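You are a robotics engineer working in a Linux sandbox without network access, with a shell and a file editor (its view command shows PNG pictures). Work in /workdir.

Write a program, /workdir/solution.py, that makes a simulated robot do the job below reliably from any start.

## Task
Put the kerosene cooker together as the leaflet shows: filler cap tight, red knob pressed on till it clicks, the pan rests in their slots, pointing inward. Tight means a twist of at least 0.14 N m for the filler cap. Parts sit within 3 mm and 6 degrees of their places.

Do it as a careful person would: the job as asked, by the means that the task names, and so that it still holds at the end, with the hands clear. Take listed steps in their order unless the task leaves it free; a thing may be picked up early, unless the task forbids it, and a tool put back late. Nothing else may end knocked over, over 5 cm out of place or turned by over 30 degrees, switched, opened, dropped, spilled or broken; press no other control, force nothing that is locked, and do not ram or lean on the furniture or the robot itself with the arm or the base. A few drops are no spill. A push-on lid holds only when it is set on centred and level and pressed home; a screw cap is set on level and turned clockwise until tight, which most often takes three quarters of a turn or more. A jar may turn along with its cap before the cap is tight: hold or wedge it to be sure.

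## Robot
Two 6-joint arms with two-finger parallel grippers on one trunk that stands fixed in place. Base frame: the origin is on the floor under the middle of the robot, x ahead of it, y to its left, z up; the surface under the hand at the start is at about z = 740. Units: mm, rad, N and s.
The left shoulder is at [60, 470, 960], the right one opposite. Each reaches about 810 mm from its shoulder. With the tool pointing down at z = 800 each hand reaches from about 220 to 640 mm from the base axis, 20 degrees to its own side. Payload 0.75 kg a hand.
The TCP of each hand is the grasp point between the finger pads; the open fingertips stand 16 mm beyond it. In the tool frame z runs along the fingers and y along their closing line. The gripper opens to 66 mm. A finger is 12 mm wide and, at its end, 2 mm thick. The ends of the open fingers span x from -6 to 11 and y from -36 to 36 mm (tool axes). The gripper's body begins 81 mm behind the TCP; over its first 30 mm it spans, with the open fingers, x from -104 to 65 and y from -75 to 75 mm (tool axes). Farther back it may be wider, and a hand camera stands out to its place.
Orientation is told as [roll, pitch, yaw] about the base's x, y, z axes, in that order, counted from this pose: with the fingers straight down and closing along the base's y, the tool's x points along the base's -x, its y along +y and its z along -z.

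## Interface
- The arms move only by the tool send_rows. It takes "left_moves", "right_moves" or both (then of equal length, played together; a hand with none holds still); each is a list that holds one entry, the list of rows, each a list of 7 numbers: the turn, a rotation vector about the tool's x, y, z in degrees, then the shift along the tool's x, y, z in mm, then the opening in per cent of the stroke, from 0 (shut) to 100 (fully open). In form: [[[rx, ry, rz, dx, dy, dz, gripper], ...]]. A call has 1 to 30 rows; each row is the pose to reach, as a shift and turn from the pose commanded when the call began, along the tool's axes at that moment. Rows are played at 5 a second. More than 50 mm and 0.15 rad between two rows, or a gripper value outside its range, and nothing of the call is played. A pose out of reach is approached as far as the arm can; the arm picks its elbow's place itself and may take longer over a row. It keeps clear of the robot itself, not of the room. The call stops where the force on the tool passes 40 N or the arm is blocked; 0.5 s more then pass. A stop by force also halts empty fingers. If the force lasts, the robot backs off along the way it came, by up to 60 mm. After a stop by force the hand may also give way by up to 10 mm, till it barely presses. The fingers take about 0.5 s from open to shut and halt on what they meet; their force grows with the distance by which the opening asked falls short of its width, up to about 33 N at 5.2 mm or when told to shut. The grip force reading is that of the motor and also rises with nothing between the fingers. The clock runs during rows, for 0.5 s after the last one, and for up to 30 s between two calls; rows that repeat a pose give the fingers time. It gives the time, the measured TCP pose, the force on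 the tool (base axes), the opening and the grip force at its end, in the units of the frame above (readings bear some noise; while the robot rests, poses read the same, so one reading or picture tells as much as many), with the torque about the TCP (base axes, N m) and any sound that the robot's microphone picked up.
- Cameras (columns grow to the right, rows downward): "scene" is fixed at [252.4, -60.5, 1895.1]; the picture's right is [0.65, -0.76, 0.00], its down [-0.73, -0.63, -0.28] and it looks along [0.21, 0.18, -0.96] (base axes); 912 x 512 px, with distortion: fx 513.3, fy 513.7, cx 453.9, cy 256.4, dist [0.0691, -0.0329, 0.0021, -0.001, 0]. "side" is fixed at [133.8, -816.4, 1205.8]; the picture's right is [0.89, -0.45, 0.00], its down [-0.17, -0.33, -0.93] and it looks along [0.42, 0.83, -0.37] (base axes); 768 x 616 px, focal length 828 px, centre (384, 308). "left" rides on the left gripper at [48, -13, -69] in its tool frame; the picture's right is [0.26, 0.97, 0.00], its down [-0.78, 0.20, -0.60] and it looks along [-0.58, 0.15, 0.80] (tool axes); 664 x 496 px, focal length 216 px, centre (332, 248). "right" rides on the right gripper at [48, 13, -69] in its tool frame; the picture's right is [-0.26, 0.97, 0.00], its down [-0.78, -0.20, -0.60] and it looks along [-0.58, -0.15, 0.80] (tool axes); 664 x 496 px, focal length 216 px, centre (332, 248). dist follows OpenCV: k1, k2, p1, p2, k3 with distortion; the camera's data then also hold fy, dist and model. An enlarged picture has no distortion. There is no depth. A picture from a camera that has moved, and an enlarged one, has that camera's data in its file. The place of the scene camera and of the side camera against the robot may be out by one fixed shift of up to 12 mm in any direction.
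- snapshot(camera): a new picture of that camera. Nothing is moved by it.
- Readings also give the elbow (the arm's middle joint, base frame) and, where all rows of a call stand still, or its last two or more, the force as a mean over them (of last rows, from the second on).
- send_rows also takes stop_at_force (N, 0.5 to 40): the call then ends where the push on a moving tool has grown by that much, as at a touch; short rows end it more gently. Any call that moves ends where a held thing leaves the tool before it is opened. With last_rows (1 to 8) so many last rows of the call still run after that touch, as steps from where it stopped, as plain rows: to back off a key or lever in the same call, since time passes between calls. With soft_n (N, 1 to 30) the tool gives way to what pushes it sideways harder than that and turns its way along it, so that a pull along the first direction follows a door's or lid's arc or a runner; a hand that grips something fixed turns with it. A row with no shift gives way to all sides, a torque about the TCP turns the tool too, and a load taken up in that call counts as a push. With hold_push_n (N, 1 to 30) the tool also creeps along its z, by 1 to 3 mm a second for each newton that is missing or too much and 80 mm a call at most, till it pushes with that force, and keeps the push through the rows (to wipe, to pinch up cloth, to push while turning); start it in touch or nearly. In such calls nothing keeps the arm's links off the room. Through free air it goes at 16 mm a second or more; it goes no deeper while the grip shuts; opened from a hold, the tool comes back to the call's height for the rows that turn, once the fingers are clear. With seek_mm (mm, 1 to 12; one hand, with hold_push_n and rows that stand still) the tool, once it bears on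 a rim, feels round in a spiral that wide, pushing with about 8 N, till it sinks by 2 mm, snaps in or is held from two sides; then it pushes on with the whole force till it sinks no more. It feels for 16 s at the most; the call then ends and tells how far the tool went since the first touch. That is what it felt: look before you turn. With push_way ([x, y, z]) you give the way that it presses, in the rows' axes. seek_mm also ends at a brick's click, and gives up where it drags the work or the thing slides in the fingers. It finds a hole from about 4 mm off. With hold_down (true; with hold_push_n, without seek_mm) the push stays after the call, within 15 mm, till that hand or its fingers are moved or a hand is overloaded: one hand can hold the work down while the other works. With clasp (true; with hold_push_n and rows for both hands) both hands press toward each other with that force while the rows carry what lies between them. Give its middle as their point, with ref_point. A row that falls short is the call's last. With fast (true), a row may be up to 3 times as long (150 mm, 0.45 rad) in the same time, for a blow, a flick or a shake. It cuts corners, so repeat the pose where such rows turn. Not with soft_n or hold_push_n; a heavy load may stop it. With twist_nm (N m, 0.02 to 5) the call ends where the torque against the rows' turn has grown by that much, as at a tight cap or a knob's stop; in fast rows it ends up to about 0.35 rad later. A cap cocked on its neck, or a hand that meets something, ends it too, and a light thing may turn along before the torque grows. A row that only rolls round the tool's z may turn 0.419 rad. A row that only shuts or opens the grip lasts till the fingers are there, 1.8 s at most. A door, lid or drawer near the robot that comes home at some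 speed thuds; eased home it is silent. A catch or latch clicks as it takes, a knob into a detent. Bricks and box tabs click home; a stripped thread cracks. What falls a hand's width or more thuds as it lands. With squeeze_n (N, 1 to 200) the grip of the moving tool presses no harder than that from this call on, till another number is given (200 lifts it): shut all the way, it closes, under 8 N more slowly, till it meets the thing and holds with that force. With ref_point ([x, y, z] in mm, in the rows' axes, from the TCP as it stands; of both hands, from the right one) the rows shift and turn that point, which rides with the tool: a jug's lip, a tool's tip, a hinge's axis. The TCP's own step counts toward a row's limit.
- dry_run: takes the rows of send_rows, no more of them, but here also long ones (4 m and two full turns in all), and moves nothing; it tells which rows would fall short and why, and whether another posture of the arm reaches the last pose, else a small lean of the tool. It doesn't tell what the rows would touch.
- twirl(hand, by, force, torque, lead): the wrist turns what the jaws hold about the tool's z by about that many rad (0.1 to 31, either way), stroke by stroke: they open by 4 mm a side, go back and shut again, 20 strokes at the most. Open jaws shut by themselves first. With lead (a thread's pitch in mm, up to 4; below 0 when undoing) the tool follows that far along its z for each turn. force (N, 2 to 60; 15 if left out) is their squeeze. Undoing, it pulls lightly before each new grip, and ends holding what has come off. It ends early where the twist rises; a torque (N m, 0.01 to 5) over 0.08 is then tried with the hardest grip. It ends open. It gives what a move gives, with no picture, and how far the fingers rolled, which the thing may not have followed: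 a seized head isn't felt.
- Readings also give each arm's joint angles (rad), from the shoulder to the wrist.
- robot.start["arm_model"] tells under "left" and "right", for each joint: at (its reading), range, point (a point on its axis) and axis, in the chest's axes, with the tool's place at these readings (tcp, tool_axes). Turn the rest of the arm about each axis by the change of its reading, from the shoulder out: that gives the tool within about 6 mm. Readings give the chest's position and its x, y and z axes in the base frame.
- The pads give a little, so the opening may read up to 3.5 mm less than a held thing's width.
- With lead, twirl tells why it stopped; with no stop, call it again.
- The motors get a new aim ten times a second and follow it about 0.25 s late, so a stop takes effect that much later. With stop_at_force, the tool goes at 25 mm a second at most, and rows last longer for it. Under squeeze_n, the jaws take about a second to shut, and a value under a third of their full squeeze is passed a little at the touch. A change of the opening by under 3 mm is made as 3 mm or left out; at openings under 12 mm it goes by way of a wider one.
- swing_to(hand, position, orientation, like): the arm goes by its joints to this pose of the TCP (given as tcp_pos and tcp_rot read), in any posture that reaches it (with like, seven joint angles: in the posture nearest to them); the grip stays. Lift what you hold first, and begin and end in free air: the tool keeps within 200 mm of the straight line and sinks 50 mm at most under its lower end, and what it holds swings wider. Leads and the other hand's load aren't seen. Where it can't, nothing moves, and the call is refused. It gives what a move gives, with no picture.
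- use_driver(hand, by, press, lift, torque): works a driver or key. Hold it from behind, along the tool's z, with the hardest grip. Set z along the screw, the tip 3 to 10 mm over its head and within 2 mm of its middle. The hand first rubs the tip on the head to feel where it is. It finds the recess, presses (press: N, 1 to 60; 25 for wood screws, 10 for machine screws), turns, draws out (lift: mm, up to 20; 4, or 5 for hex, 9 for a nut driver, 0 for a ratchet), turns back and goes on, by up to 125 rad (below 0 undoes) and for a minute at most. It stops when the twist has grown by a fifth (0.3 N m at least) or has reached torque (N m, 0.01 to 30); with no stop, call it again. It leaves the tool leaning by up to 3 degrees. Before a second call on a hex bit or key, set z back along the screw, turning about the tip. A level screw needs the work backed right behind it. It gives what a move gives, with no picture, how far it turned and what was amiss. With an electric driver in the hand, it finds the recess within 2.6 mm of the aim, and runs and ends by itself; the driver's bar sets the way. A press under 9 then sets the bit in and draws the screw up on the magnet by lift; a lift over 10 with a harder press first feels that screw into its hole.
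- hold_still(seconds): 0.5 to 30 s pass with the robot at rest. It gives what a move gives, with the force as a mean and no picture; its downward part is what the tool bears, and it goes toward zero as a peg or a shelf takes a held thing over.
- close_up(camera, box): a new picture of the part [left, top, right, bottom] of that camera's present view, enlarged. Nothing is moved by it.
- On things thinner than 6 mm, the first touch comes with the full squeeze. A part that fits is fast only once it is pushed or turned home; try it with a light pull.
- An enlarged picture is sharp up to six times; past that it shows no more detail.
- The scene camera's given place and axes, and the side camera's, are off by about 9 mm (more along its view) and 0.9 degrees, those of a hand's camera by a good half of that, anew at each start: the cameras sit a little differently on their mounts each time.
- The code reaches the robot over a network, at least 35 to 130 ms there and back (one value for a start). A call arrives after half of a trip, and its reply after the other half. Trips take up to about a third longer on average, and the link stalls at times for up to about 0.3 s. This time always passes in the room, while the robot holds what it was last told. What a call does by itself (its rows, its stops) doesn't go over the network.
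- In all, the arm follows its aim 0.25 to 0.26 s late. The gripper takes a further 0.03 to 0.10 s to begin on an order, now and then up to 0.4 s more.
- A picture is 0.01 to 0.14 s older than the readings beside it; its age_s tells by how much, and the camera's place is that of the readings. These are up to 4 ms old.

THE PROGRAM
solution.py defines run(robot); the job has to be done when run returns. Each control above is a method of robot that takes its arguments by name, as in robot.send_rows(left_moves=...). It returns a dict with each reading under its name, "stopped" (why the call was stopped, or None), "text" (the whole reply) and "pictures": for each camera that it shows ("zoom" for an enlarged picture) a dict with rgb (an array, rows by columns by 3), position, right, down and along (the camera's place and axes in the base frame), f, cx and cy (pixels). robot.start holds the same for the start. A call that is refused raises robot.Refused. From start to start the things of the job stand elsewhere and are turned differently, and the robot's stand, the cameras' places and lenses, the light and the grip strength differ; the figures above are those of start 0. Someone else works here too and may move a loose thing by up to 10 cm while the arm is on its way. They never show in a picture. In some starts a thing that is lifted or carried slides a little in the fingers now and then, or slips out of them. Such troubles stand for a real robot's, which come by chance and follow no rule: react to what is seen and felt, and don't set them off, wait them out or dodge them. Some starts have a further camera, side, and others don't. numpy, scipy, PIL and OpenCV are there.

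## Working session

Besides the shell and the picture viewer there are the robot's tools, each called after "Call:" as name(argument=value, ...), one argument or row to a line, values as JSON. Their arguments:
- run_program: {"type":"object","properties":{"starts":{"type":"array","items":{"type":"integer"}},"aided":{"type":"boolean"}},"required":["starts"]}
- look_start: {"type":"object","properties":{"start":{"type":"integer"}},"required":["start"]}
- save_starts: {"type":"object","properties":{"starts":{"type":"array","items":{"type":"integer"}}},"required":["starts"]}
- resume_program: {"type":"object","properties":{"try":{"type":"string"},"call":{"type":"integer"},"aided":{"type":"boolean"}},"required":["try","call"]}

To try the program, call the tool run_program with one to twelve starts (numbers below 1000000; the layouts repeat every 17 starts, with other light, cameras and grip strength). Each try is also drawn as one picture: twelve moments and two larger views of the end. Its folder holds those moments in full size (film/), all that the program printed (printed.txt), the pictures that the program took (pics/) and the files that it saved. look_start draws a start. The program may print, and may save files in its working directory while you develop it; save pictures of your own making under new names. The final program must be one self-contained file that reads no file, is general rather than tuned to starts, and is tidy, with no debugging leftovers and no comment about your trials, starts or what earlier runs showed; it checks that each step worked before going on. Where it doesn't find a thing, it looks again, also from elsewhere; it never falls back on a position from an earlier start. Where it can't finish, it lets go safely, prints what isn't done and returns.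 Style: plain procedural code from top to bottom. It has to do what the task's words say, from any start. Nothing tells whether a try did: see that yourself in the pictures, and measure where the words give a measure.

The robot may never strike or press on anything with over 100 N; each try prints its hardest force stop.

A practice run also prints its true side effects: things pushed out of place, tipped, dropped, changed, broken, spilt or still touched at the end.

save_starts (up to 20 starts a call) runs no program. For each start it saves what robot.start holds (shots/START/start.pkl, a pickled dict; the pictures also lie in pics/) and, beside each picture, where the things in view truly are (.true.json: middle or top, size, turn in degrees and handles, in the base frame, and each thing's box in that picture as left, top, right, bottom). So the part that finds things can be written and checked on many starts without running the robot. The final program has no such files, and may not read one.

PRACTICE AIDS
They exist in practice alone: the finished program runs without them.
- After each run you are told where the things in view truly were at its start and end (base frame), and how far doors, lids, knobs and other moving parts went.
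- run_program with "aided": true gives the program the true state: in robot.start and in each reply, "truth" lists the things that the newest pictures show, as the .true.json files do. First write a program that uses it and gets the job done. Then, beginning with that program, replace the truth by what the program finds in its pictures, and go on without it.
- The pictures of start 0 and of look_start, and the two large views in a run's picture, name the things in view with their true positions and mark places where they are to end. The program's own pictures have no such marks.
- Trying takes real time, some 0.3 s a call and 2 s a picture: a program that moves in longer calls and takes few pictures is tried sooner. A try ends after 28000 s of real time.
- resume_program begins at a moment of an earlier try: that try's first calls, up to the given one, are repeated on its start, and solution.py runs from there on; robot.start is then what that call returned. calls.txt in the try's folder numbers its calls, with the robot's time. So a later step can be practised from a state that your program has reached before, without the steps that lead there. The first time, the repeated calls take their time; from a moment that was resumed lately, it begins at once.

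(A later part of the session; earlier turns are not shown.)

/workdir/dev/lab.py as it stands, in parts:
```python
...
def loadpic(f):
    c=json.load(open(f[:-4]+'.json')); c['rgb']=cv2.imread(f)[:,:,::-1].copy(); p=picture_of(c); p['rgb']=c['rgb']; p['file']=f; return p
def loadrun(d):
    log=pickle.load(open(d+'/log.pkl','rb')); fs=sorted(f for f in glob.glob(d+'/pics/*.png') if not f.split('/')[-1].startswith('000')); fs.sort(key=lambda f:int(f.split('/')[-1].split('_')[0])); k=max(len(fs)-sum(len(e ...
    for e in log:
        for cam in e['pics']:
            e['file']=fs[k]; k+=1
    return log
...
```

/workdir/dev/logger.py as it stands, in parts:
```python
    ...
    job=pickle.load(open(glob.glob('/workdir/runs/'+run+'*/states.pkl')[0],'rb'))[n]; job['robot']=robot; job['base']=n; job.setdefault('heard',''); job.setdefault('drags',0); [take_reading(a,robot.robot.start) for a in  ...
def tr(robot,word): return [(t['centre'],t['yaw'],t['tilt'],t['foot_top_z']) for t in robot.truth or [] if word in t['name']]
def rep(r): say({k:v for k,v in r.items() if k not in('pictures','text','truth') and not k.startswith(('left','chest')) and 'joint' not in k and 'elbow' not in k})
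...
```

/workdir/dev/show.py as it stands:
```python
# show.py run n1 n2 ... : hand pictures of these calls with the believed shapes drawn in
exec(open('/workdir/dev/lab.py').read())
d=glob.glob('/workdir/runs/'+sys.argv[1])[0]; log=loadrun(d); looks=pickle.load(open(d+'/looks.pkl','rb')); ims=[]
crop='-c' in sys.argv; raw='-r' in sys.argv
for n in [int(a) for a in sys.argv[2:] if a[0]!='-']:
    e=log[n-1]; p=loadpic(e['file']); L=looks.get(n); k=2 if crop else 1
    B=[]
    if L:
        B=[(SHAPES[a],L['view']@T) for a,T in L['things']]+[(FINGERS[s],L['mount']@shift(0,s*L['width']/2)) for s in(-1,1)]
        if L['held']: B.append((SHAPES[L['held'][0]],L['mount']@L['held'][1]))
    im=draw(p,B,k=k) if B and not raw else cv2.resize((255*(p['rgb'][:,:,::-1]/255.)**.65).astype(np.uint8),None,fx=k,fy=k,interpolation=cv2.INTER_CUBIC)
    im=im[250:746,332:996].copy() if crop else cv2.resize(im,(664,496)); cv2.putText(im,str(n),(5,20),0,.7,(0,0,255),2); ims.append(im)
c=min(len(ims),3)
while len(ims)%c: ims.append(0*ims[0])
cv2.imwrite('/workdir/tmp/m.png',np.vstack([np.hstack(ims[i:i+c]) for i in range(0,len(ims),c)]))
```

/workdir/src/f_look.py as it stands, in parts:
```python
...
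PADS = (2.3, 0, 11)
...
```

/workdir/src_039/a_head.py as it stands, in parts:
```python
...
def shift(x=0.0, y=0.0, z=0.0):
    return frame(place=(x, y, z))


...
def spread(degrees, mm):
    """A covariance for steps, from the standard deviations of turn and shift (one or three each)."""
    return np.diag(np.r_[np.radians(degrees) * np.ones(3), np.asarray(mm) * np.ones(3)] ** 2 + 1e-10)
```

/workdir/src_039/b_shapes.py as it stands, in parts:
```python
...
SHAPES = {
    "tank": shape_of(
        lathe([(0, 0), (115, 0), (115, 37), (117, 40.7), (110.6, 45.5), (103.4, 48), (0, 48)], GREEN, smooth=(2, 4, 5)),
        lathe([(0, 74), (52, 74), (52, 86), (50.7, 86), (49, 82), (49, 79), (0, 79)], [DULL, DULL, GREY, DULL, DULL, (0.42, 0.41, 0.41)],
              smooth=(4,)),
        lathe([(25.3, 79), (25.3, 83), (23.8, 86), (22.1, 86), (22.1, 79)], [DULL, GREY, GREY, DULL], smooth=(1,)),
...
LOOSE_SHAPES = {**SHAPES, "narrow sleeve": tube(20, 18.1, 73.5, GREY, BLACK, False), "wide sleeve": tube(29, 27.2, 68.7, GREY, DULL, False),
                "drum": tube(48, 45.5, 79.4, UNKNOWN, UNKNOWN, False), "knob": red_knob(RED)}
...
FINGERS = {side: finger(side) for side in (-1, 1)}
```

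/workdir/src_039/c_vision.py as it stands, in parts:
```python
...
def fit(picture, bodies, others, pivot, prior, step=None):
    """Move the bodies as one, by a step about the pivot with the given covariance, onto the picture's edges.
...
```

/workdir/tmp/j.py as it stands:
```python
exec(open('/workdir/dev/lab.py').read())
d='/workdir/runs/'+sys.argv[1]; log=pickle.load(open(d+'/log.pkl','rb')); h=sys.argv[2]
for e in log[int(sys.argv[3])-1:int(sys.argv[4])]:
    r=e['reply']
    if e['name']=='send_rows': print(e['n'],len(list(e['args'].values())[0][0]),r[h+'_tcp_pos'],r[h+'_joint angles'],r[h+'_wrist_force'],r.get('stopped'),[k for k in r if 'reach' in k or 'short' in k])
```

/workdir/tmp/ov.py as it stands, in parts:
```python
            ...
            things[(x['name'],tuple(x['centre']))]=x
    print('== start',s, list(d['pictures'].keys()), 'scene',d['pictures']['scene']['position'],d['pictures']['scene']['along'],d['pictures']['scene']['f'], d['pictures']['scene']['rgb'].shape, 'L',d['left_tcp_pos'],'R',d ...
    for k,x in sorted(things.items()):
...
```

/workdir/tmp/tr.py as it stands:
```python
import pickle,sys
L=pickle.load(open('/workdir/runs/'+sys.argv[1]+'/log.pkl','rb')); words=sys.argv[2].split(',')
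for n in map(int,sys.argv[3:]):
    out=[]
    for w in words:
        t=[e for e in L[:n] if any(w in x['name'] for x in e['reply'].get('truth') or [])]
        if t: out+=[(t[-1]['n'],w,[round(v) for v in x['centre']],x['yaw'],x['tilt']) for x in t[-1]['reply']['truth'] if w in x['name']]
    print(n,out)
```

```bash
cd /workdir; python3 tmp/tr.py 041_start98 rest 766 777 780 783 788 813; python3 tmp/j.py 041_start98 left 776 792; python3 dev/show.py 041_start98 773 777 780 783 788 810 -c
```

```text
766 [(766, 'rest', [634, 147, 757], 88.0, 0), (766, 'rest', [321, 108, 926], 139.0, 0), (766, 'rest', [422, 90, 926], 20.0, 0)]
777 [(777, 'rest', [634, 147, 757], 88.0, 0), (777, 'rest', [321, 108, 926], 139.0, 0), (777, 'rest', [422, 90, 926], 20.0, 0)]
780 [(780, 'rest', [637, 144, 760], 116.0, 6), (780, 'rest', [321, 108, 926], 139.0, 0), (780, 'rest', [422, 90, 926], 20.0, 0)]
783 [(783, 'rest', [470, 481, 781], -3.0, 7), (783, 'rest', [321, 108, 926], 139.0, 0), (783, 'rest', [422, 90, 926], 20.0, 0)]
788 [(788, 'rest', [467, 481, 773], -2.0, 1), (788, 'rest', [321, 108, 926], 139.0, 0), (788, 'rest', [422, 90, 926], 20.0, 0)]
813 [(813, 'rest', [471, 483, 757], -1.0, 0), (813, 'rest', [321, 108, 926], 139.0, 0), (813, 'rest', [422, 90, 926], 20.0, 0)]
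776 1 [627.7, 159.3, 762.1] [0.396, 1.072, 0.0, 0.901, 0.48, 0.815, 2.143] [17.9, -7.9, -5.9] None []
778 1 [627.7, 159.5, 762.3] [0.396, 1.07, 0.0, 0.902, 0.478, 0.815, 2.143] [15.8, -7.2, -0.3] None []
779 4 [628.1, 159.5, 788.8] [0.398, 1.019, 0.0, 0.911, 0.459, 0.85, 2.178] [11.8, -5.4, -5.4] None []
781 1 [626.7, 159.9, 794.1] [0.398, 1.009, 0.0, 0.909, 0.452, 0.867, 2.19] [3.9, -1.1, -6.1] None []
782 21 [488.7, 481.5, 816.3] [-0.017, 0.855, 0.0, 1.155, -0.017, 1.703, -0.073] [1.6, 0.2, 2.7] None []
784 2 [488.2, 482.5, 790.4] [-0.019, 0.906, 0.0, 1.154, -0.023, 1.662, -0.073] [-15.5, -1.6, 13.3] None []
785 1 [488.9, 482.8, 789.7] [-0.019, 0.909, 0.0, 1.15, -0.023, 1.662, -0.073] [-14.8, -2.7, 17.5] None []
786 1 [490.4, 481.4, 790.1] [-0.019, 0.909, 0.0, 1.145, -0.016, 1.662, -0.073] [-8.3, -0.2, -0.6] None []
787 3 [488.3, 481.7, 805.6] [-0.019, 0.885, 0.0, 1.143, -0.017, 1.702, -0.073] [-0.1, -0.4, -5.7] None []
789 2 [490.0, 482.7, 789.5] [-0.021, 0.913, 0.0, 1.141, -0.019, 1.667, -0.073] [-13.1, -1.1, 9.9] None []
790 1 [490.1, 482.9, 789.4] [-0.021, 0.913, 0.0, 1.141, -0.021, 1.667, -0.073] [-7.3, -2.1, 12.3] None []
791 1 [490.3, 483.1, 789.3] [-0.021, 0.913, 0.0, 1.141, -0.021, 1.665, -0.073] [-3.3, -0.8, 17.5] None []
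792 1 [490.4, 482.8, 789.4] [-0.021, 0.913, 0.0, 1.141, -0.019, 1.665, -0.073] [-3.5, 0.6, 0.5] None []
```

View /workdir/tmp/m.png

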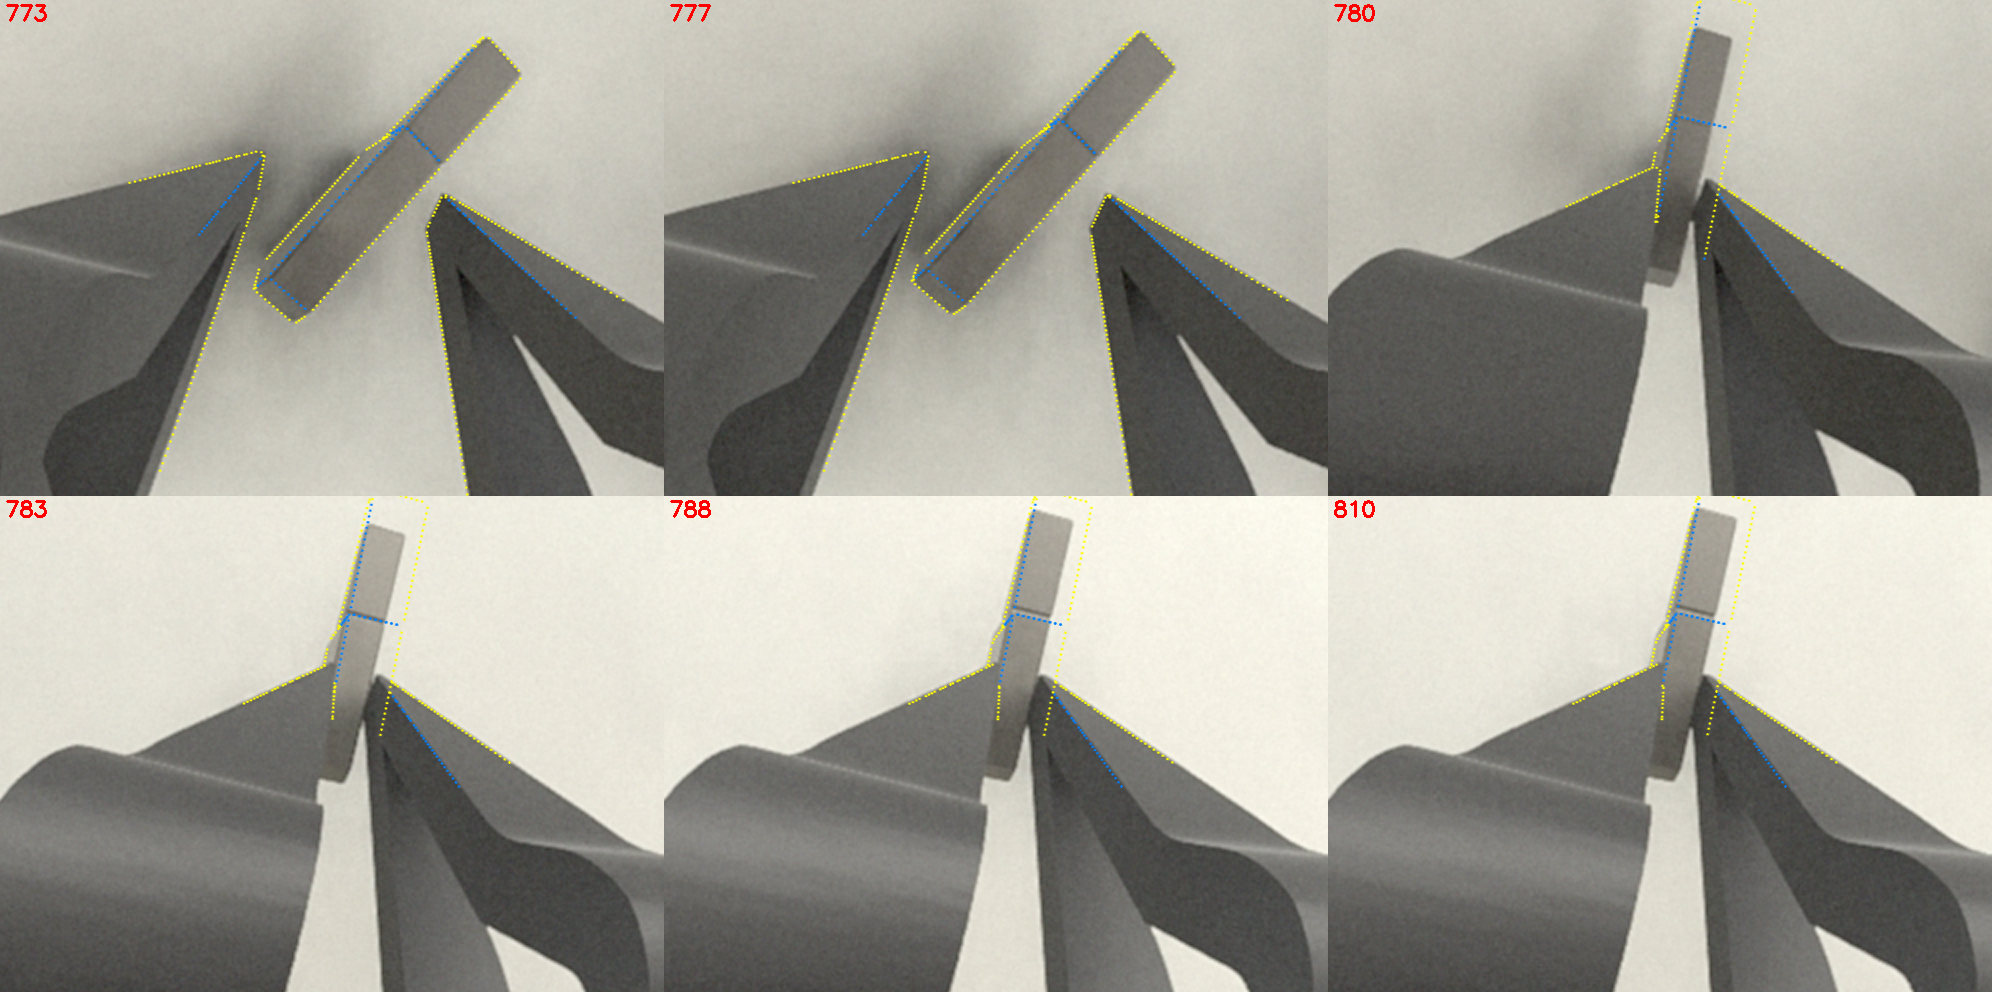

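```bash
cd /workdir; cat > tmp/gr2.py <<'EOF'
exec(open('/workdir/dev/lab.py').read())
for a in sys.argv[1:]:
    d,n=a.split(':'); n=int(n); d='/workdir/runs/'+d
    log=loadrun(d); looks=pickle.load(open(d+'/looks.pkl','rb')); L0=looks[max(k for k in looks if k<n)]; L=looks.get(n,L0)
    if L0['held'] is None: L0=L
    p=loadpic(log[n-1]['file']); kind,grip=L0['held']; tool=L['tool']
    F=[(FINGERS[s],L['mount']@shift(0,s*L['width']/2)) for s in(-1,1)]+[(SHAPES[k],L['view']@T) for k,T in L['things']]
    pivot=L['mount']@shift(*PADS); dn=-tool[2,:3]; down=np.r_[0,0,0,8*dn]
    for sh in (1,0):
        out=[]
        for c,prior in ((0,spread((1.5,3,2),(1.5,.7,1.5))/10),(0,spread((1,5,1.5),(1.5,.7,1.5))+np.outer(down,down)),(12,spread((1,5,1.5),(1.5,.7,1.5))+np.outer(down,down))):
            r=fit(dict(p,shading=sh),[(LOOSE_SHAPES[kind],L['mount']@shift(*c*dn)@grip)],F,pivot,prior); out.append('%.2f %d down %.1f pitch %.0f'%(r['score'],r['length'].sum(),c+r['step'][3:]@dn,57*r['step'][1]))
        print(a,kind,sh,' | '.join(out))
EOF
grep -A12 "CHECKPOINT 739" runs/041_start99/said.txt | cut -c1-300; python3 tmp/tr.py 041_start99 rest 748 751 753 755;  python3 tmp/gr2.py 041_start98:780 041_start98:783 041_start98:788 041_start99:755 040_start94:631 040_start93:674 040_start85:773 040_start85:913 040_start85:402 040_start95:118 040_start85:590 040_start86:524 039_start74:410
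```

```text
CHECKPOINT 739 | 
look 742 | tank 10 0.70 1519 [ 0.  -0.1 -0.1 -1.   1.5 -0.8] | 
look 745 | tank 10 0.63 1193 [-0.2 -0.1  0.   0.   1.  -1.3] | 
INSPECT rest 3 rest 0.78 [ -0.    0.  -28.9   0.2  -0.5  -1. ] lean 0 [('rest', 1, 161), ('rest', 0, 160), ('rest', 11, 160), ('rest', 2, 148)] | 
==== mount rest 3 left 4.1 tilt 8 | 
look 748 | tank 10 0.44 1031 [-0.2 -0.  -0.1  0.3  0.3 -0.3] | rest 3 1 0.50 372 [-0.2  0.   0.3  1.1 -0.1  0.3] | 
look 750 | tank 10 0.42 672 [ 0.1 -0.2 -0.1 -0.9 -1.   0.7] | rest 3 1 0.43 403 [-0.1 -0.   0.5 -1.   0.2 -0.2] | miss [-2.8  0.4 -0.2] 0.7 | 
look 752 | tank 10 0.28 360 [ 0.2  0.  -0.2  0.9 -0.9 -0.8] | rest 3 1 0.47 453 [-0.  -0.   0.  -0.1 -0.7 -0.1] | miss [-1.   0.3 -0.9] 0.3 | width 9.1 | 
look 755 | grip 0.19 0.23 [-0.2  0.6  0.3 -0.1  0.1 -0.1] | free 0.33 0.34 [ 0.1  0.7 -0.1  0.1 -0.1  0. ] | 
TROUBLE 755 the rest 3 is not seen in the fingers | 
CHECKPOINT 755 | 
tank 0.57 | rest 0.57 [260. 208.] | spare right-side rest 0.24 [707. 303.] | 
look 771 | rest 3 1 0.00 0 [0. 0. 0. 0. 0. 0.] | tank 7 0.52 1230 [ 0.1 -0.  -0.3 -1.3 -1.1 -0.8] | measure 0.71 3431 [-0.2  0.2 -0.5  0.6  0.   0.1] | 
748 [(748, 'rest', [270, 60, 926], 143.0, 0), (748, 'rest', [255, 205, 757], 8.0, 0), (748, 'rest', [371, 49, 926], 24.0, 0)]
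751 [(751, 'rest', [270, 60, 926], 143.0, 0), (751, 'rest', [255, 205, 757], 8.0, 0), (751, 'rest', [371, 49, 926], 24.0, 0)]
753 [(753, 'rest', [270, 60, 926], 143.0, 0), (753, 'rest', [255, 204, 757], 8.0, 0), (753, 'rest', [371, 49, 926], 24.0, 0)]
755 [(755, 'rest', [270, 60, 926], 143.0, 0), (755, 'rest', [257, 203, 758], -2.0, 9), (755, 'rest', [371, 49, 926], 24.0, 0)]
041_start98:780 rest 1 0.30 237 down -0.0 pitch 0 | 0.41 213 down 14.2 pitch 1 | 0.49 214 down 16.7 pitch 3
041_start98:780 rest 0 0.46 125 down 0.0 pitch 0 | 0.30 116 down 7.0 pitch -2 | 0.42 109 down 13.8 pitch 0
041_start98:783 rest 1 0.42 230 down 0.0 pitch 0 | 0.45 236 down 15.2 pitch -1 | 0.47 218 down 17.5 pitch 3
041_start98:783 rest 0 0.55 119 down 0.0 pitch 0 | 0.34 117 down 5.6 pitch -1 | 0.48 110 down 14.7 pitch -1
041_start98:788 rest 1 0.42 226 down 0.0 pitch 0 | 0.40 234 down 9.3 pitch -6 | 0.39 235 down 11.8 pitch 2
041_start98:788 rest 0 0.55 118 down 0.0 pitch 0 | 0.43 122 down 3.1 pitch -1 | 0.40 118 down 10.2 pitch 0Traceback (most recent call last):
  File "/workdir/tmp/gr2.py", line 6, in <module>
    p=loadpic(log[n-1]['file']); kind,grip=L0['held']; tool=L['tool']
                                 ^^^^^^^^^
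TypeError: cannot unpack non-iterable NoneType object
```

```bash
cd /workdir; python3 - <<'EOF'
exec(open('/workdir/dev/lab.py').read())
ims=[]
for d,n in (('041_start98',777),('041_start98',780),('041_start99',752),('041_start99',755)):
    log=loadrun('/workdir/runs/'+d); p=loadpic(log[n-1]['file']); im=cv2.resize((255*(p['rgb'][:,:,::-1]/255.)**.65).astype(np.uint8)[100:330,230:480],None,fx=3.6,fy=3.6,interpolation=cv2.INTER_CUBIC); cv2.putText(im,d+' '+str(n),(5,20),0,.7,(0,0,255),2); ims.append(im)
    r=log[n-1]['reply']; print(d,n,r['left_tcp_pos'],r['left_tcp_rot'],r['left_grip_width'],[(t['centre'],t['yaw'],t['tilt'],t['foot_top_z']) for t in r['truth'] if 'rest' in t['name'] and t['centre'][2]<800])
cv2.imwrite('/workdir/tmp/m.png',np.vstack([np.hstack(ims[:2]),np.hstack(ims[2:])]))
EOF
python3 tmp/j.py 041_start99 left 751 756
```

```text
751 2 [263.1, 218.6, 770.6] [0.972, 0.351, 0.0, 2.222, -0.241, 0.576, -1.735] [1.3, -1.7, 3.7] None []
753 1 [262.9, 218.4, 769.1] [0.972, 0.353, 0.0, 2.224, -0.243, 0.567, -1.735] [1.6, -1.7, 5.9] None []
754 4 [261.8, 219.7, 798.6] [0.972, 0.262, 0.0, 2.222, -0.213, 0.656, -1.773] [-1.0, 1.5, -5.6] None []
756 1 [261.7, 217.9, 799.6] [0.972, 0.258, 0.0, 2.222, -0.206, 0.654, -1.784] [0.3, -0.1, -5.3] None []Traceback (most recent call last):
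  File "<stdin>", line 5, in <module>
KeyError: 'left_tcp_pos'
```

View /workdir/tmp/m.png

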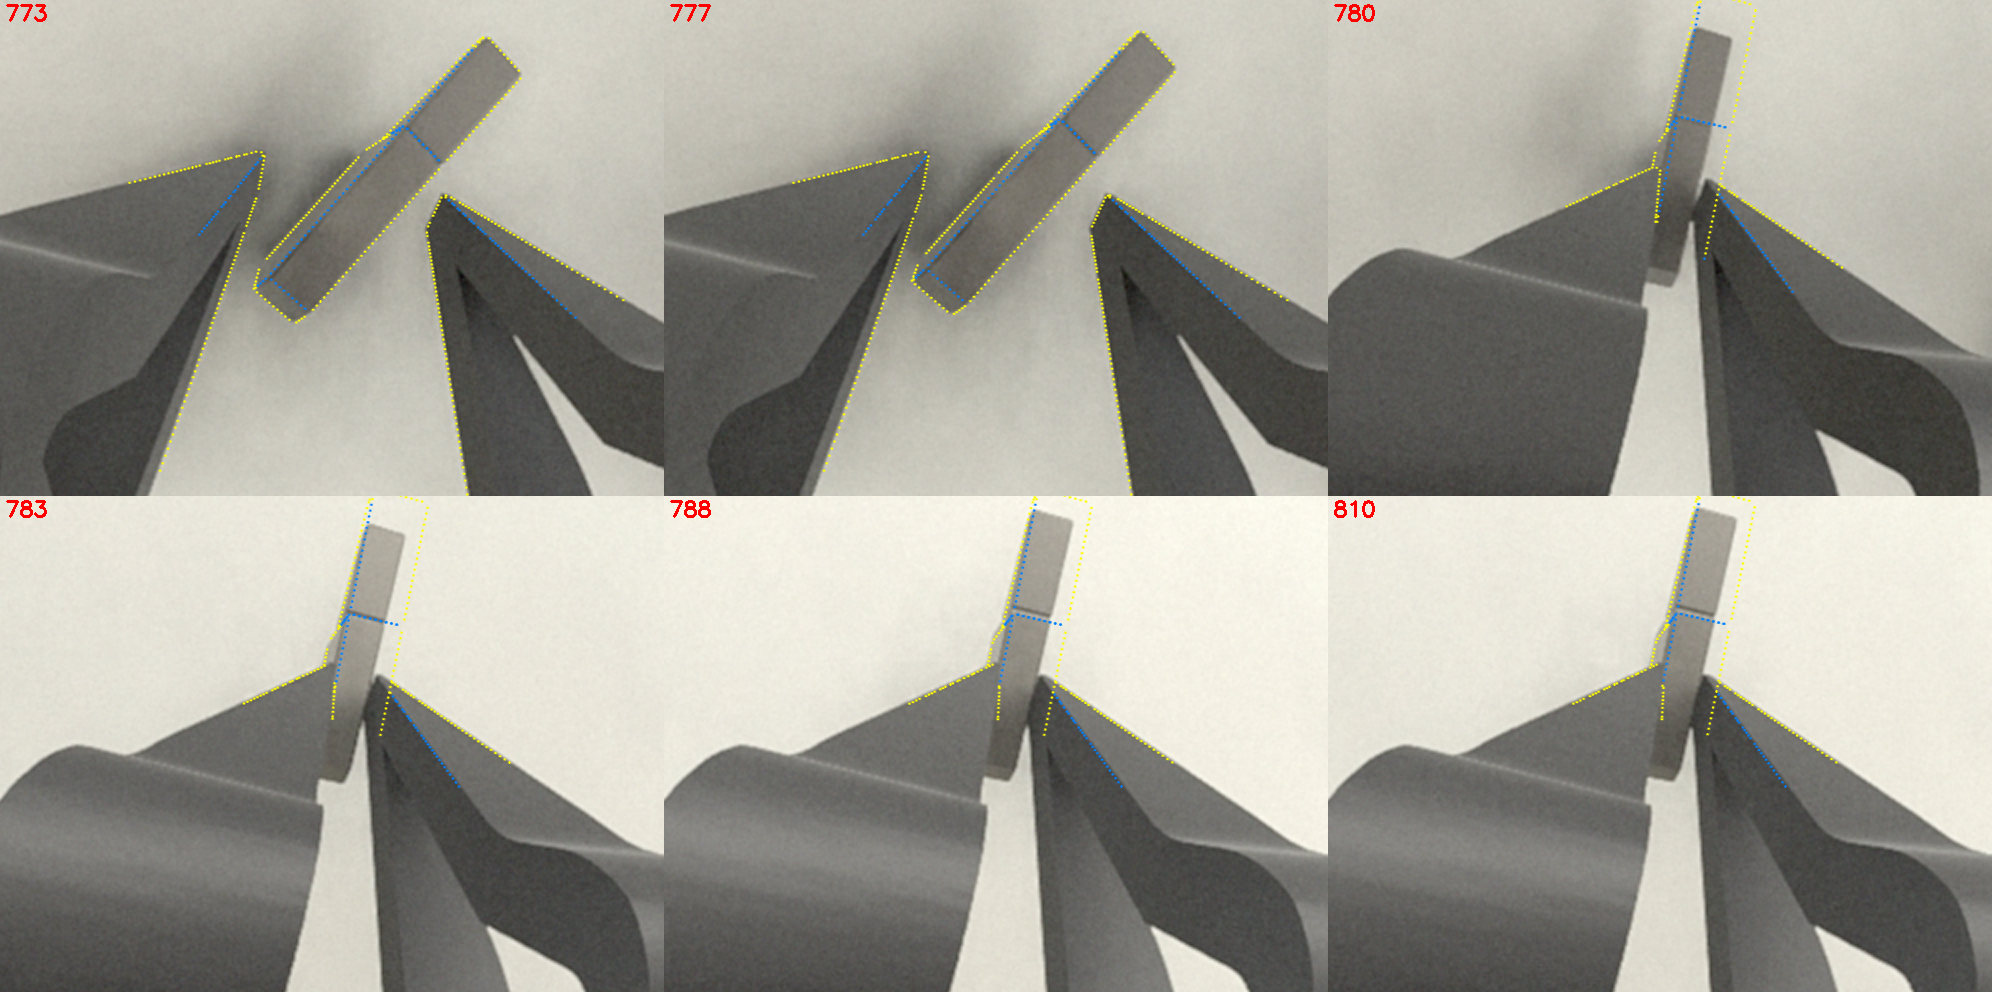

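```bash
cd /workdir; python3 - <<'EOF'
exec(open('/workdir/dev/lab.py').read())
ims=[]
for d,n in (('041_start98',777),('041_start98',780),('041_start99',752),('041_start99',755)):
    log=loadrun('/workdir/runs/'+d); p=loadpic(log[n-1]['file']); im=cv2.resize((255*(p['rgb'][:,:,::-1]/255.)**.65).astype(np.uint8)[100:330,230:480],None,fx=2.6,fy=2.6,interpolation=cv2.INTER_CUBIC); cv2.putText(im,d+' '+str(n),(5,20),0,.7,(0,0,255),2); ims.append(im)
    r=log[n-2]['reply']; print(d,n,r['left_tcp_pos'],r['left_tcp_rot'],r['left_grip_width'],[(t['centre'],t['yaw'],t['tilt'],t['foot_top_z']) for t in log[n-1]['reply']['truth'] if 'rest' in t['name'] and t['centre'][2]<800])
cv2.imwrite('/workdir/tmp/m.png',np.vstack([np.hstack(ims[:2]),np.hstack(ims[2:])]))
EOF
```

```text
041_start98 777 [627.7, 159.3, 762.1] [-0.002, 0.531, 2.016] 39.9 [([634.0, 147.0, 757.0], 88.0, 0, [740.0, 775.0])]
041_start98 780 [628.1, 159.5, 788.8] [0.0, 0.531, 2.027] 10.6 [([637.0, 144.0, 760.0], 116.0, 6, [739.0, 781.0])]
041_start99 752 [263.1, 218.6, 770.6] [-0.04, 0.124, -2.913] 40.0 [([255.0, 205.0, 757.0], 8.0, 0, [740.0, 775.0])]
041_start99 755 [261.8, 219.7, 798.6] [-0.037, 0.124, -2.914] 0.0 [([257.0, 203.0, 758.0], -2.0, 9, [739.0, 778.0])]
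```

View /workdir/tmp/m.png

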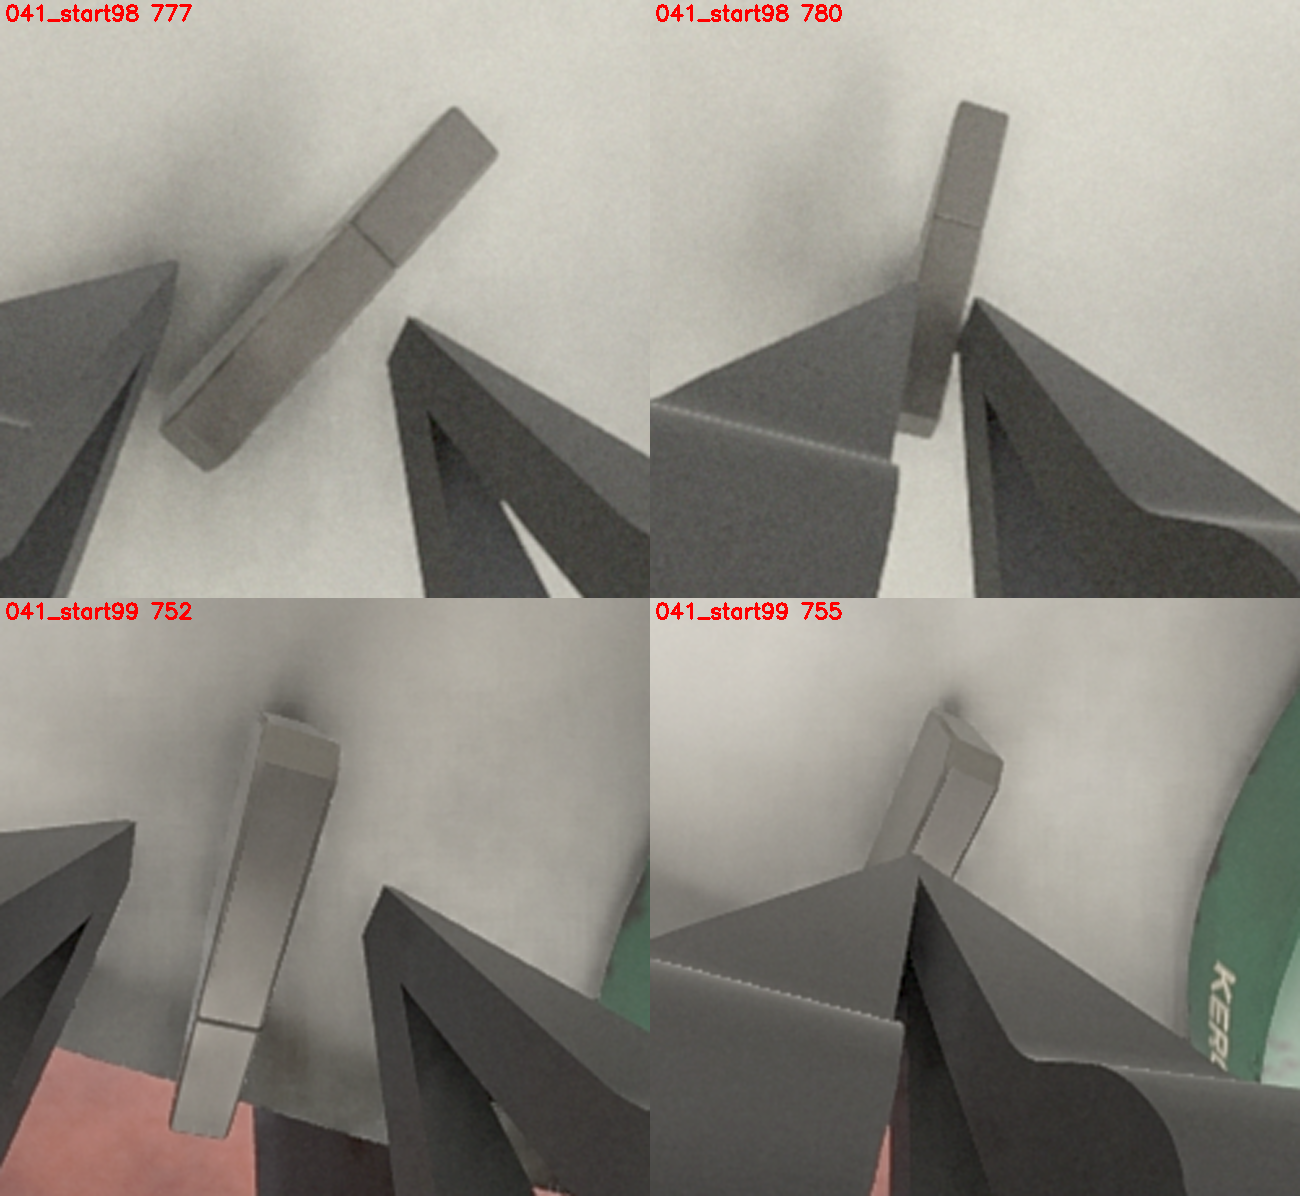

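```bash
cd /workdir; grep -H "^above [3-6]\.[0-9] \[(" runs/03[69]*/said.txt runs/04*/said.txt | cut -c6-220; echo; grep -H "SEATED ring 1 " runs/03[69]*/said.txt runs/04*/said.txt | awk '{print}' | cut -c6-100 | sed 's/\/said.txt:SEATED ring 1//' | paste - - 
```

```text
036_start50/said.txt:above 5.4 [([544.0, -140.0, 824.0], -155.0, 4, [812.0, 836.0])] | 
039_start75/said.txt:above 5.1 [([471.0, -213.0, 823.0], -148.0, 1, [811.0, 834.0])] | 
040_start86/said.txt:above 4.3 [([389.0, 35.0, 917.0], -9.0, 2, [904.0, 930.0])] | 
040_start87/said.txt:above 4.3 [([475.0, -256.0, 821.0], 72.0, 1, [809.0, 832.0])] | 
040_start88/said.txt:above 5.8 [([357.0, -11.0, 917.0], -127.0, 3, [903.0, 931.0])] | 
040_start91/said.txt:above 3.8 [([416.0, 71.0, 929.0], 18.0, 2, [911.0, 947.0]), ([318.0, 92.0, 929.0], 138.0, 2, [911.0, 947.0]), ([349.0, -4.0, 928.0], -102.0, 4, [908.0, 948.0])] | 
040_start91/said.txt:above 3.9 [([415.0, 71.0, 927.0], 19.0, 0, [909.0, 944.0]), ([317.0, 91.0, 927.0], 139.0, 0, [909.0, 944.0]), ([349.0, -6.0, 929.0], -101.0, 4, [909.0, 949.0])] | 
040_start91/said.txt:above 5.1 [([415.0, 72.0, 926.0], 18.0, 0, [909.0, 944.0]), ([317.0, 92.0, 926.0], 139.0, 0, [909.0, 944.0]), ([348.0, -4.0, 929.0], -100.0, 5, [909.0, 949.0])] | 
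041_start105/said.txt:above 4.3 [([387.0, 19.0, 916.0], -76.0, 1, [904.0, 928.0])] | 
041_start107/said.txt:above 5.2 [([381.0, 114.0, 918.0], -114.0, 1, [907.0, 929.0])] | 
041_start97/said.txt:above 3.9 [([292.0, 21.0, 926.0], 175.0, 2, [909.0, 944.0]), ([472.0, 469.0, 757.0], 31.0, 0, [740.0, 775.0]), ([406.0, 420.0, 757.0], 104.0, 0, [740.0, 775.0])] | 
041_start97/said.txt:above 4.3 [([290.0, 23.0, 927.0], 175.0, 2, [909.0, 944.0]), ([472.0, 469.0, 757.0], 31.0, 0, [740.0, 775.0]), ([406.0, 420.0, 757.0], 104.0, 0, [740.0, 775.0])] | 
041_start97/said.txt:above 4.6 [([292.0, 25.0, 927.0], 174.0, 2, [909.0, 944.0]), ([472.0, 469.0, 757.0], 31.0, 0, [740.0, 775.0]), ([406.0, 420.0, 757.0], 104.0, 0, [740.0, 775.0])] | 
041_start99/said.txt:above 3.9 [([317.0, 24.0, 916.0], 113.0, 2, [902.0, 930.0])] | 

040_start83 [-0.5 -0.3  0.5 -0.7  0.1  1.6] | 	040_start85 [ 0.1 -0.  -0.6 -0.5  0.1  0.6] | 
040_start86 [ 1.8 -2.9 -1.   0.1  1.5 -2.7] | 	040_start86 [-0.2 -0.9 -0.2 -1.3  0.8  1.5] | 
040_start87 [-0.2  0.2  1.4  0.2  1.1  2.2] | 	040_start88 [-0.4  0.1  0.3 -1.9  1.3  2.5] | 
040_start88 [ 0.1  0.3 -0.1  1.1  0.4 -0.1] | 	040_start89 [-0.5 -0.4  0.7 -0.4  1.3  0.5] | 
040_start90 [-0.2 -0.2  0.8 -2.  -0.3  1.3] | 	040_start91 [ 0.3  0.2 -0.1  0.9  0.2 -0.3] | 
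040_start92 [-0.1 -0.   0.1 -0.2  0.6  1.2] | 	040_start93 [-0.   0.6  0.1  0.4 -0.6  0.3] | 
040_start94 [ 0.2  0.1 -0.3  0.2  0.2 -0. ] | 	040_start95 [-0.1 -0.2  1.2 -0.9  1.2  1.7] | 
041_start100 [ 0.5  0.1 -0.6  0.1 -0.1 -1.4] | 	041_start101 [ 0.2 -0.2 -2.   1.2  0.  -0.7] | 
041_start102 [-0.5  0.5  0.4  0.7 -0.5 -0.2] | 	041_start103 [-0.4 -0.2  0.5 -0.2  0.6  0.8] | 
041_start104 [ 0.1  0.1  0.3 -0.4  0.1  1.1] | 	041_start105 [-0.  -0.5  1.1 -1.3 -0.7  2.9] | 
041_start105 [ 0.2  0.1 -0.3 -0.1  0.2  0.2] | 	041_start106 [ 0.3 -0.1 -0.4  1.4  0.1 -1.1] | 
041_start107 [-0.1 -0.2 -0.3 -1.2 -1.   2.2] | 	041_start96 [-0.3  0.1 -0.7 -0.3 -0.6  1.7] | 
041_start97 [ 0.2 -0.   0.8  0.1  0.5  1.8] | 	041_start98 [-0.6 -0.2  0.4 -0.7  0.3  0.7] | 
041_start99 [-0.1 -0.2  0.9 -0.1 -0.4  0.9] | 	
```

```bash
cd /workdir; grep -A22 "mount knob" runs/041_start99/said.txt | cut -c1-250; python3 tmp/kn3.py 040 041 2>&1 | tail -32
```

```text
==== mount knob right 4.7 tilt 40 | 
look 228 | tank 10 0.00 0 [0. 0. 0. 0. 0. 0.] | knob 1 0.91 224 [-0.  -0.1  0.  -0.8  0.9 -0.2] | 
look 233 | tank 10 0.00 0 [0. 0. 0. 0. 0. 0.] | knob 1 0.99 216 [ 0.   0.1  0.   0.5 -0.2  1.2] | miss [ 3.  -0.7  3. ] 0.5 | 
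look 235 | tank 10 0.00 0 [0. 0. 0. 0. 0. 0.] | knob 1 0.99 218 [ 0.  -0.  -0.  -0.1  0.3  0.1] | miss [ 1.4 -0.6  0.7] 0.3 | 
look 237 | tank 10 0.00 0 [0. 0. 0. 0. 0. 0.] | knob 1 0.78 206 [-0.   0.   0.  -0.4 -0.5 -0.2] | miss [ 1.6 -0.7 -0.2] 0.3 | 
look 240 | tank 10 0.00 0 [0. 0. 0. 0. 0. 0.] | knob 1 0.77 206 [-0.   0.   0.  -0.   0.2  0.3] | miss [ 0.1 -1.2  0.8] 0.4 | width 20.8 | 
look 243 | grip 0.68 0.67 [-0.   0.8  0.  -0.2 -0.3 -0.3] | tank 10 0.00 0 [0. 0. 0. 0. 0. 0.] | 
look 245 | grip 0.72 0.71 [-0.   0.1  0.  -0.  -0.   0. ] | tank 10 0.00 0 [0. 0. 0. 0. 0. 0.] | slid -1.2 | 
look 247 | grip 0.76 0.77 [-0.   0.1  0.   0.  -0.  -0. ] | tank 10 0.00 0 [0. 0. 0. 0. 0. 0.] | slid -1.2 | 
look 249 | grip 0.60 0.69 [ 0.  -0.9  0.1  0.4  0.4 -0.8] | narrow sleeve 8 0.77 1062 [ 0.   0.2  0.2 -0.9 -1.5  0.1] | tank 2 0.49 2664 [ 0.4  0.1  0.3  0.5  2.9 -2.1] | 
look 253 | grip 0.80 0.80 [-0. -0.  0.  0. -0. -0.] | narrow sleeve 8 0.69 512 [-0.2  0.   0.   0.3  0.1  0.2] | tank 2 0.49 2017 [-0.1  0.1 -0.4 -0.3 -1.   0.4] | miss [ 2.   1.1 -0.3] 0.8 | 
look 255 | grip 0.80 0.79 [-0.  0.  0.  0. -0. -0.] | narrow sleeve 8 0.63 571 [ 0.1 -0.   0.  -0.  -0.2 -0.1] | tank 2 0.45 1991 [ 0.1 -0.   0.4 -2.  -3.   1.5] | miss [2.2 4.1 0.9] 0.4 | 
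look 257 | grip 0.84 0.84 [-0.  0.  0.  0. -0. -0.] | narrow sleeve 8 0.68 539 [-0.1 -0.  -0.1 -0.1 -0.1  0.1] | tank 2 0.39 2044 [-0.2 -0.  -0.1  0.8 -0.2 -0.2] | miss [ 1.4 -0.   0.1] 0.3 | c [  1.4  -0.  -17.9] 1.4 | c [ -0.   -0.1 -16.6] 1.4 | c 
look 268 | grip 0.80 0.79 [ 0.   0.1 -0.   0.  -0.  -0. ] | narrow sleeve 8 0.58 519 [ 0.1 -0.   0.  -0.2 -0.2 -0.1] | tank 2 0.43 1723 [ 0.   0.   0.  -0.4  0.5  0. ] | 
above 9.4 [([249.0, -115.0, 826.0], -28.0, 0, [815.0, 837.0])] | 
look 270 | grip 0.82 0.81 [-0.  0.  0.  0.  0.  0.] | narrow sleeve 8 0.63 552 [-0.1  0.  -0.1 -0.   0.1  0.2] | tank 2 0.44 2077 [-0.   0.1  0.   0.2  0.2  0.2] | miss [-0.1 -0.  -1. ] 0.2 | c [ -0.1  -0.  -19. ] -4.8 | c [ -1.3  -0.4 -18.8] 2.1 | c
look 284 | grip 0.81 0.82 [ 0.  0. -0.  0. -0. -0.] | narrow sleeve 8 0.64 516 [ 0.1 -0.1 -0.1 -0.1 -0.3 -0.4] | tank 2 0.42 1698 [-0.3 -0.1 -0.2  0.8 -0.6 -0.9] | 
above 9.3 [([248.0, -116.0, 826.0], -28.0, 0, [815.0, 837.0])] | 
look 286 | grip 0.78 0.77 [-0.  0.  0.  0.  0.  0.] | narrow sleeve 8 0.68 580 [-0.   0.1  0.1  0.2 -0.1  0.1] | tank 2 0.37 2037 [ 0.6  0.1  0.7 -1.6  1.5  2. ] | miss [-3.1  0.9 -1.1] 1.0 | 
look 289 | grip 0.82 0.83 [-0.  0.  0. -0. -0. -0.] | narrow sleeve 8 0.65 527 [ 0.  -0.  -0.1 -0.2 -0.1 -0. ] | tank 2 0.41 1984 [-0.4 -0.1 -0.3  0.8 -0.8 -0.7] | miss [ 0.9 -1.7  0.2] 0.7 | c [  0.9  -1.7 -17.8] -1.8 | c [  0.4   1.2 -15.7] 2.2 | c
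look 301 | grip 0.82 0.79 [ 0.   0.1 -0.  -0.  -0.   0. ] | narrow sleeve 8 0.61 497 [ 0.  -0.1 -0.1 -0.  -0.2 -0.3] | tank 2 0.39 1799 [-0.3  0.  -0.9  0.8  2.  -0.2] | 
above 9.9 [([248.0, -114.0, 826.0], -28.0, 0, [815.0, 837.0])] | 
look 304 | grip 0.85 0.83 [-0.   0.1  0.  -0.   0.  -0. ] | narrow sleeve 8 0.66 589 [-0.3  0.1 -0.1  0.1  0.3  0.2] | tank 2 0.49 1963 [ 0.8  0.1  0.7  0.3  0.9 -0.6] | miss [-2.1 -0.6 -0.3] 0.4 | 
[[ 22.5   0.9   0.1   0.1   0.8   0.5   1.1   8. ]
 [ 68.8   0.6  -0.9   1.    1.    0.2  -0.2   8. ]
 [126.1   0.6   0.2   1.5  -0.5   0.3  -1.1  32. ]
 [137.9   2.    0.1  -0.   -1.5   1.2   8.3  16. ]
 [138.    1.4   0.5   0.2  -1.4   0.6  -0.5  16. ]
 [138.7   1.1   0.3   1.2  -1.    0.5   0.8  16. ]
 [140.8   0.7  -0.    0.4  -0.5   0.5  -1.3  16. ]
 [141.2   2.2  -0.3  -0.   -1.5   1.6  -0.4  16. ]
 [157.7  -0.1  -0.2   1.1   0.1   0.2  -0.3  32. ]
 [159.9   1.2  -0.6   0.9  -0.9   1.    0.    0. ]
 [161.9  -1.7  -1.1   2.1   2.    0.5   0.9   0. ]
 [163.6   0.1   0.1   1.9  -0.1  -0.1   0.8   0. ]
 [164.7   1.2   0.4   1.   -1.3  -0.1   0.1   0. ]
 [170.7  -0.4   0.1   0.8   0.4  -0.1  -0.4   0. ]
 [170.7  -0.3  -0.3   0.9   0.3   0.2  -1.8   0. ]
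 [173.4   0.9   0.2   0.4  -0.9  -0.1   0.7   0. ]
 [173.8   0.7   0.2   0.3  -0.7  -0.2  -0.5   8. ]
 [179.8  -0.7  -0.5   2.1   0.7   0.5  -0.1   0. ]
 [192.5   1.4   0.3  -0.3  -1.3  -0.6  -1.5   8. ]
 [193.8   1.7   0.4   0.2  -1.5  -0.8  -0.6   0. ]
 [198.   -0.7  -0.4   1.6   0.6   0.6  -1.9   0. ]
 [198.1   0.9  -0.4   0.7  -1.    0.1  -0.6   0. ]
 [229.7   2.9  -3.    0.1  -4.2  -0.3   9.4  40. ]
 [311.9  -1.2   0.5   1.3  -0.4   1.2   0.6   8. ]]
[163.1   0.6  -0.2   0.8  -0.5   0.3   0.5   9.3] [51.8  1.1  0.7  0.7  1.2  0.6  2.7 11.5]
```

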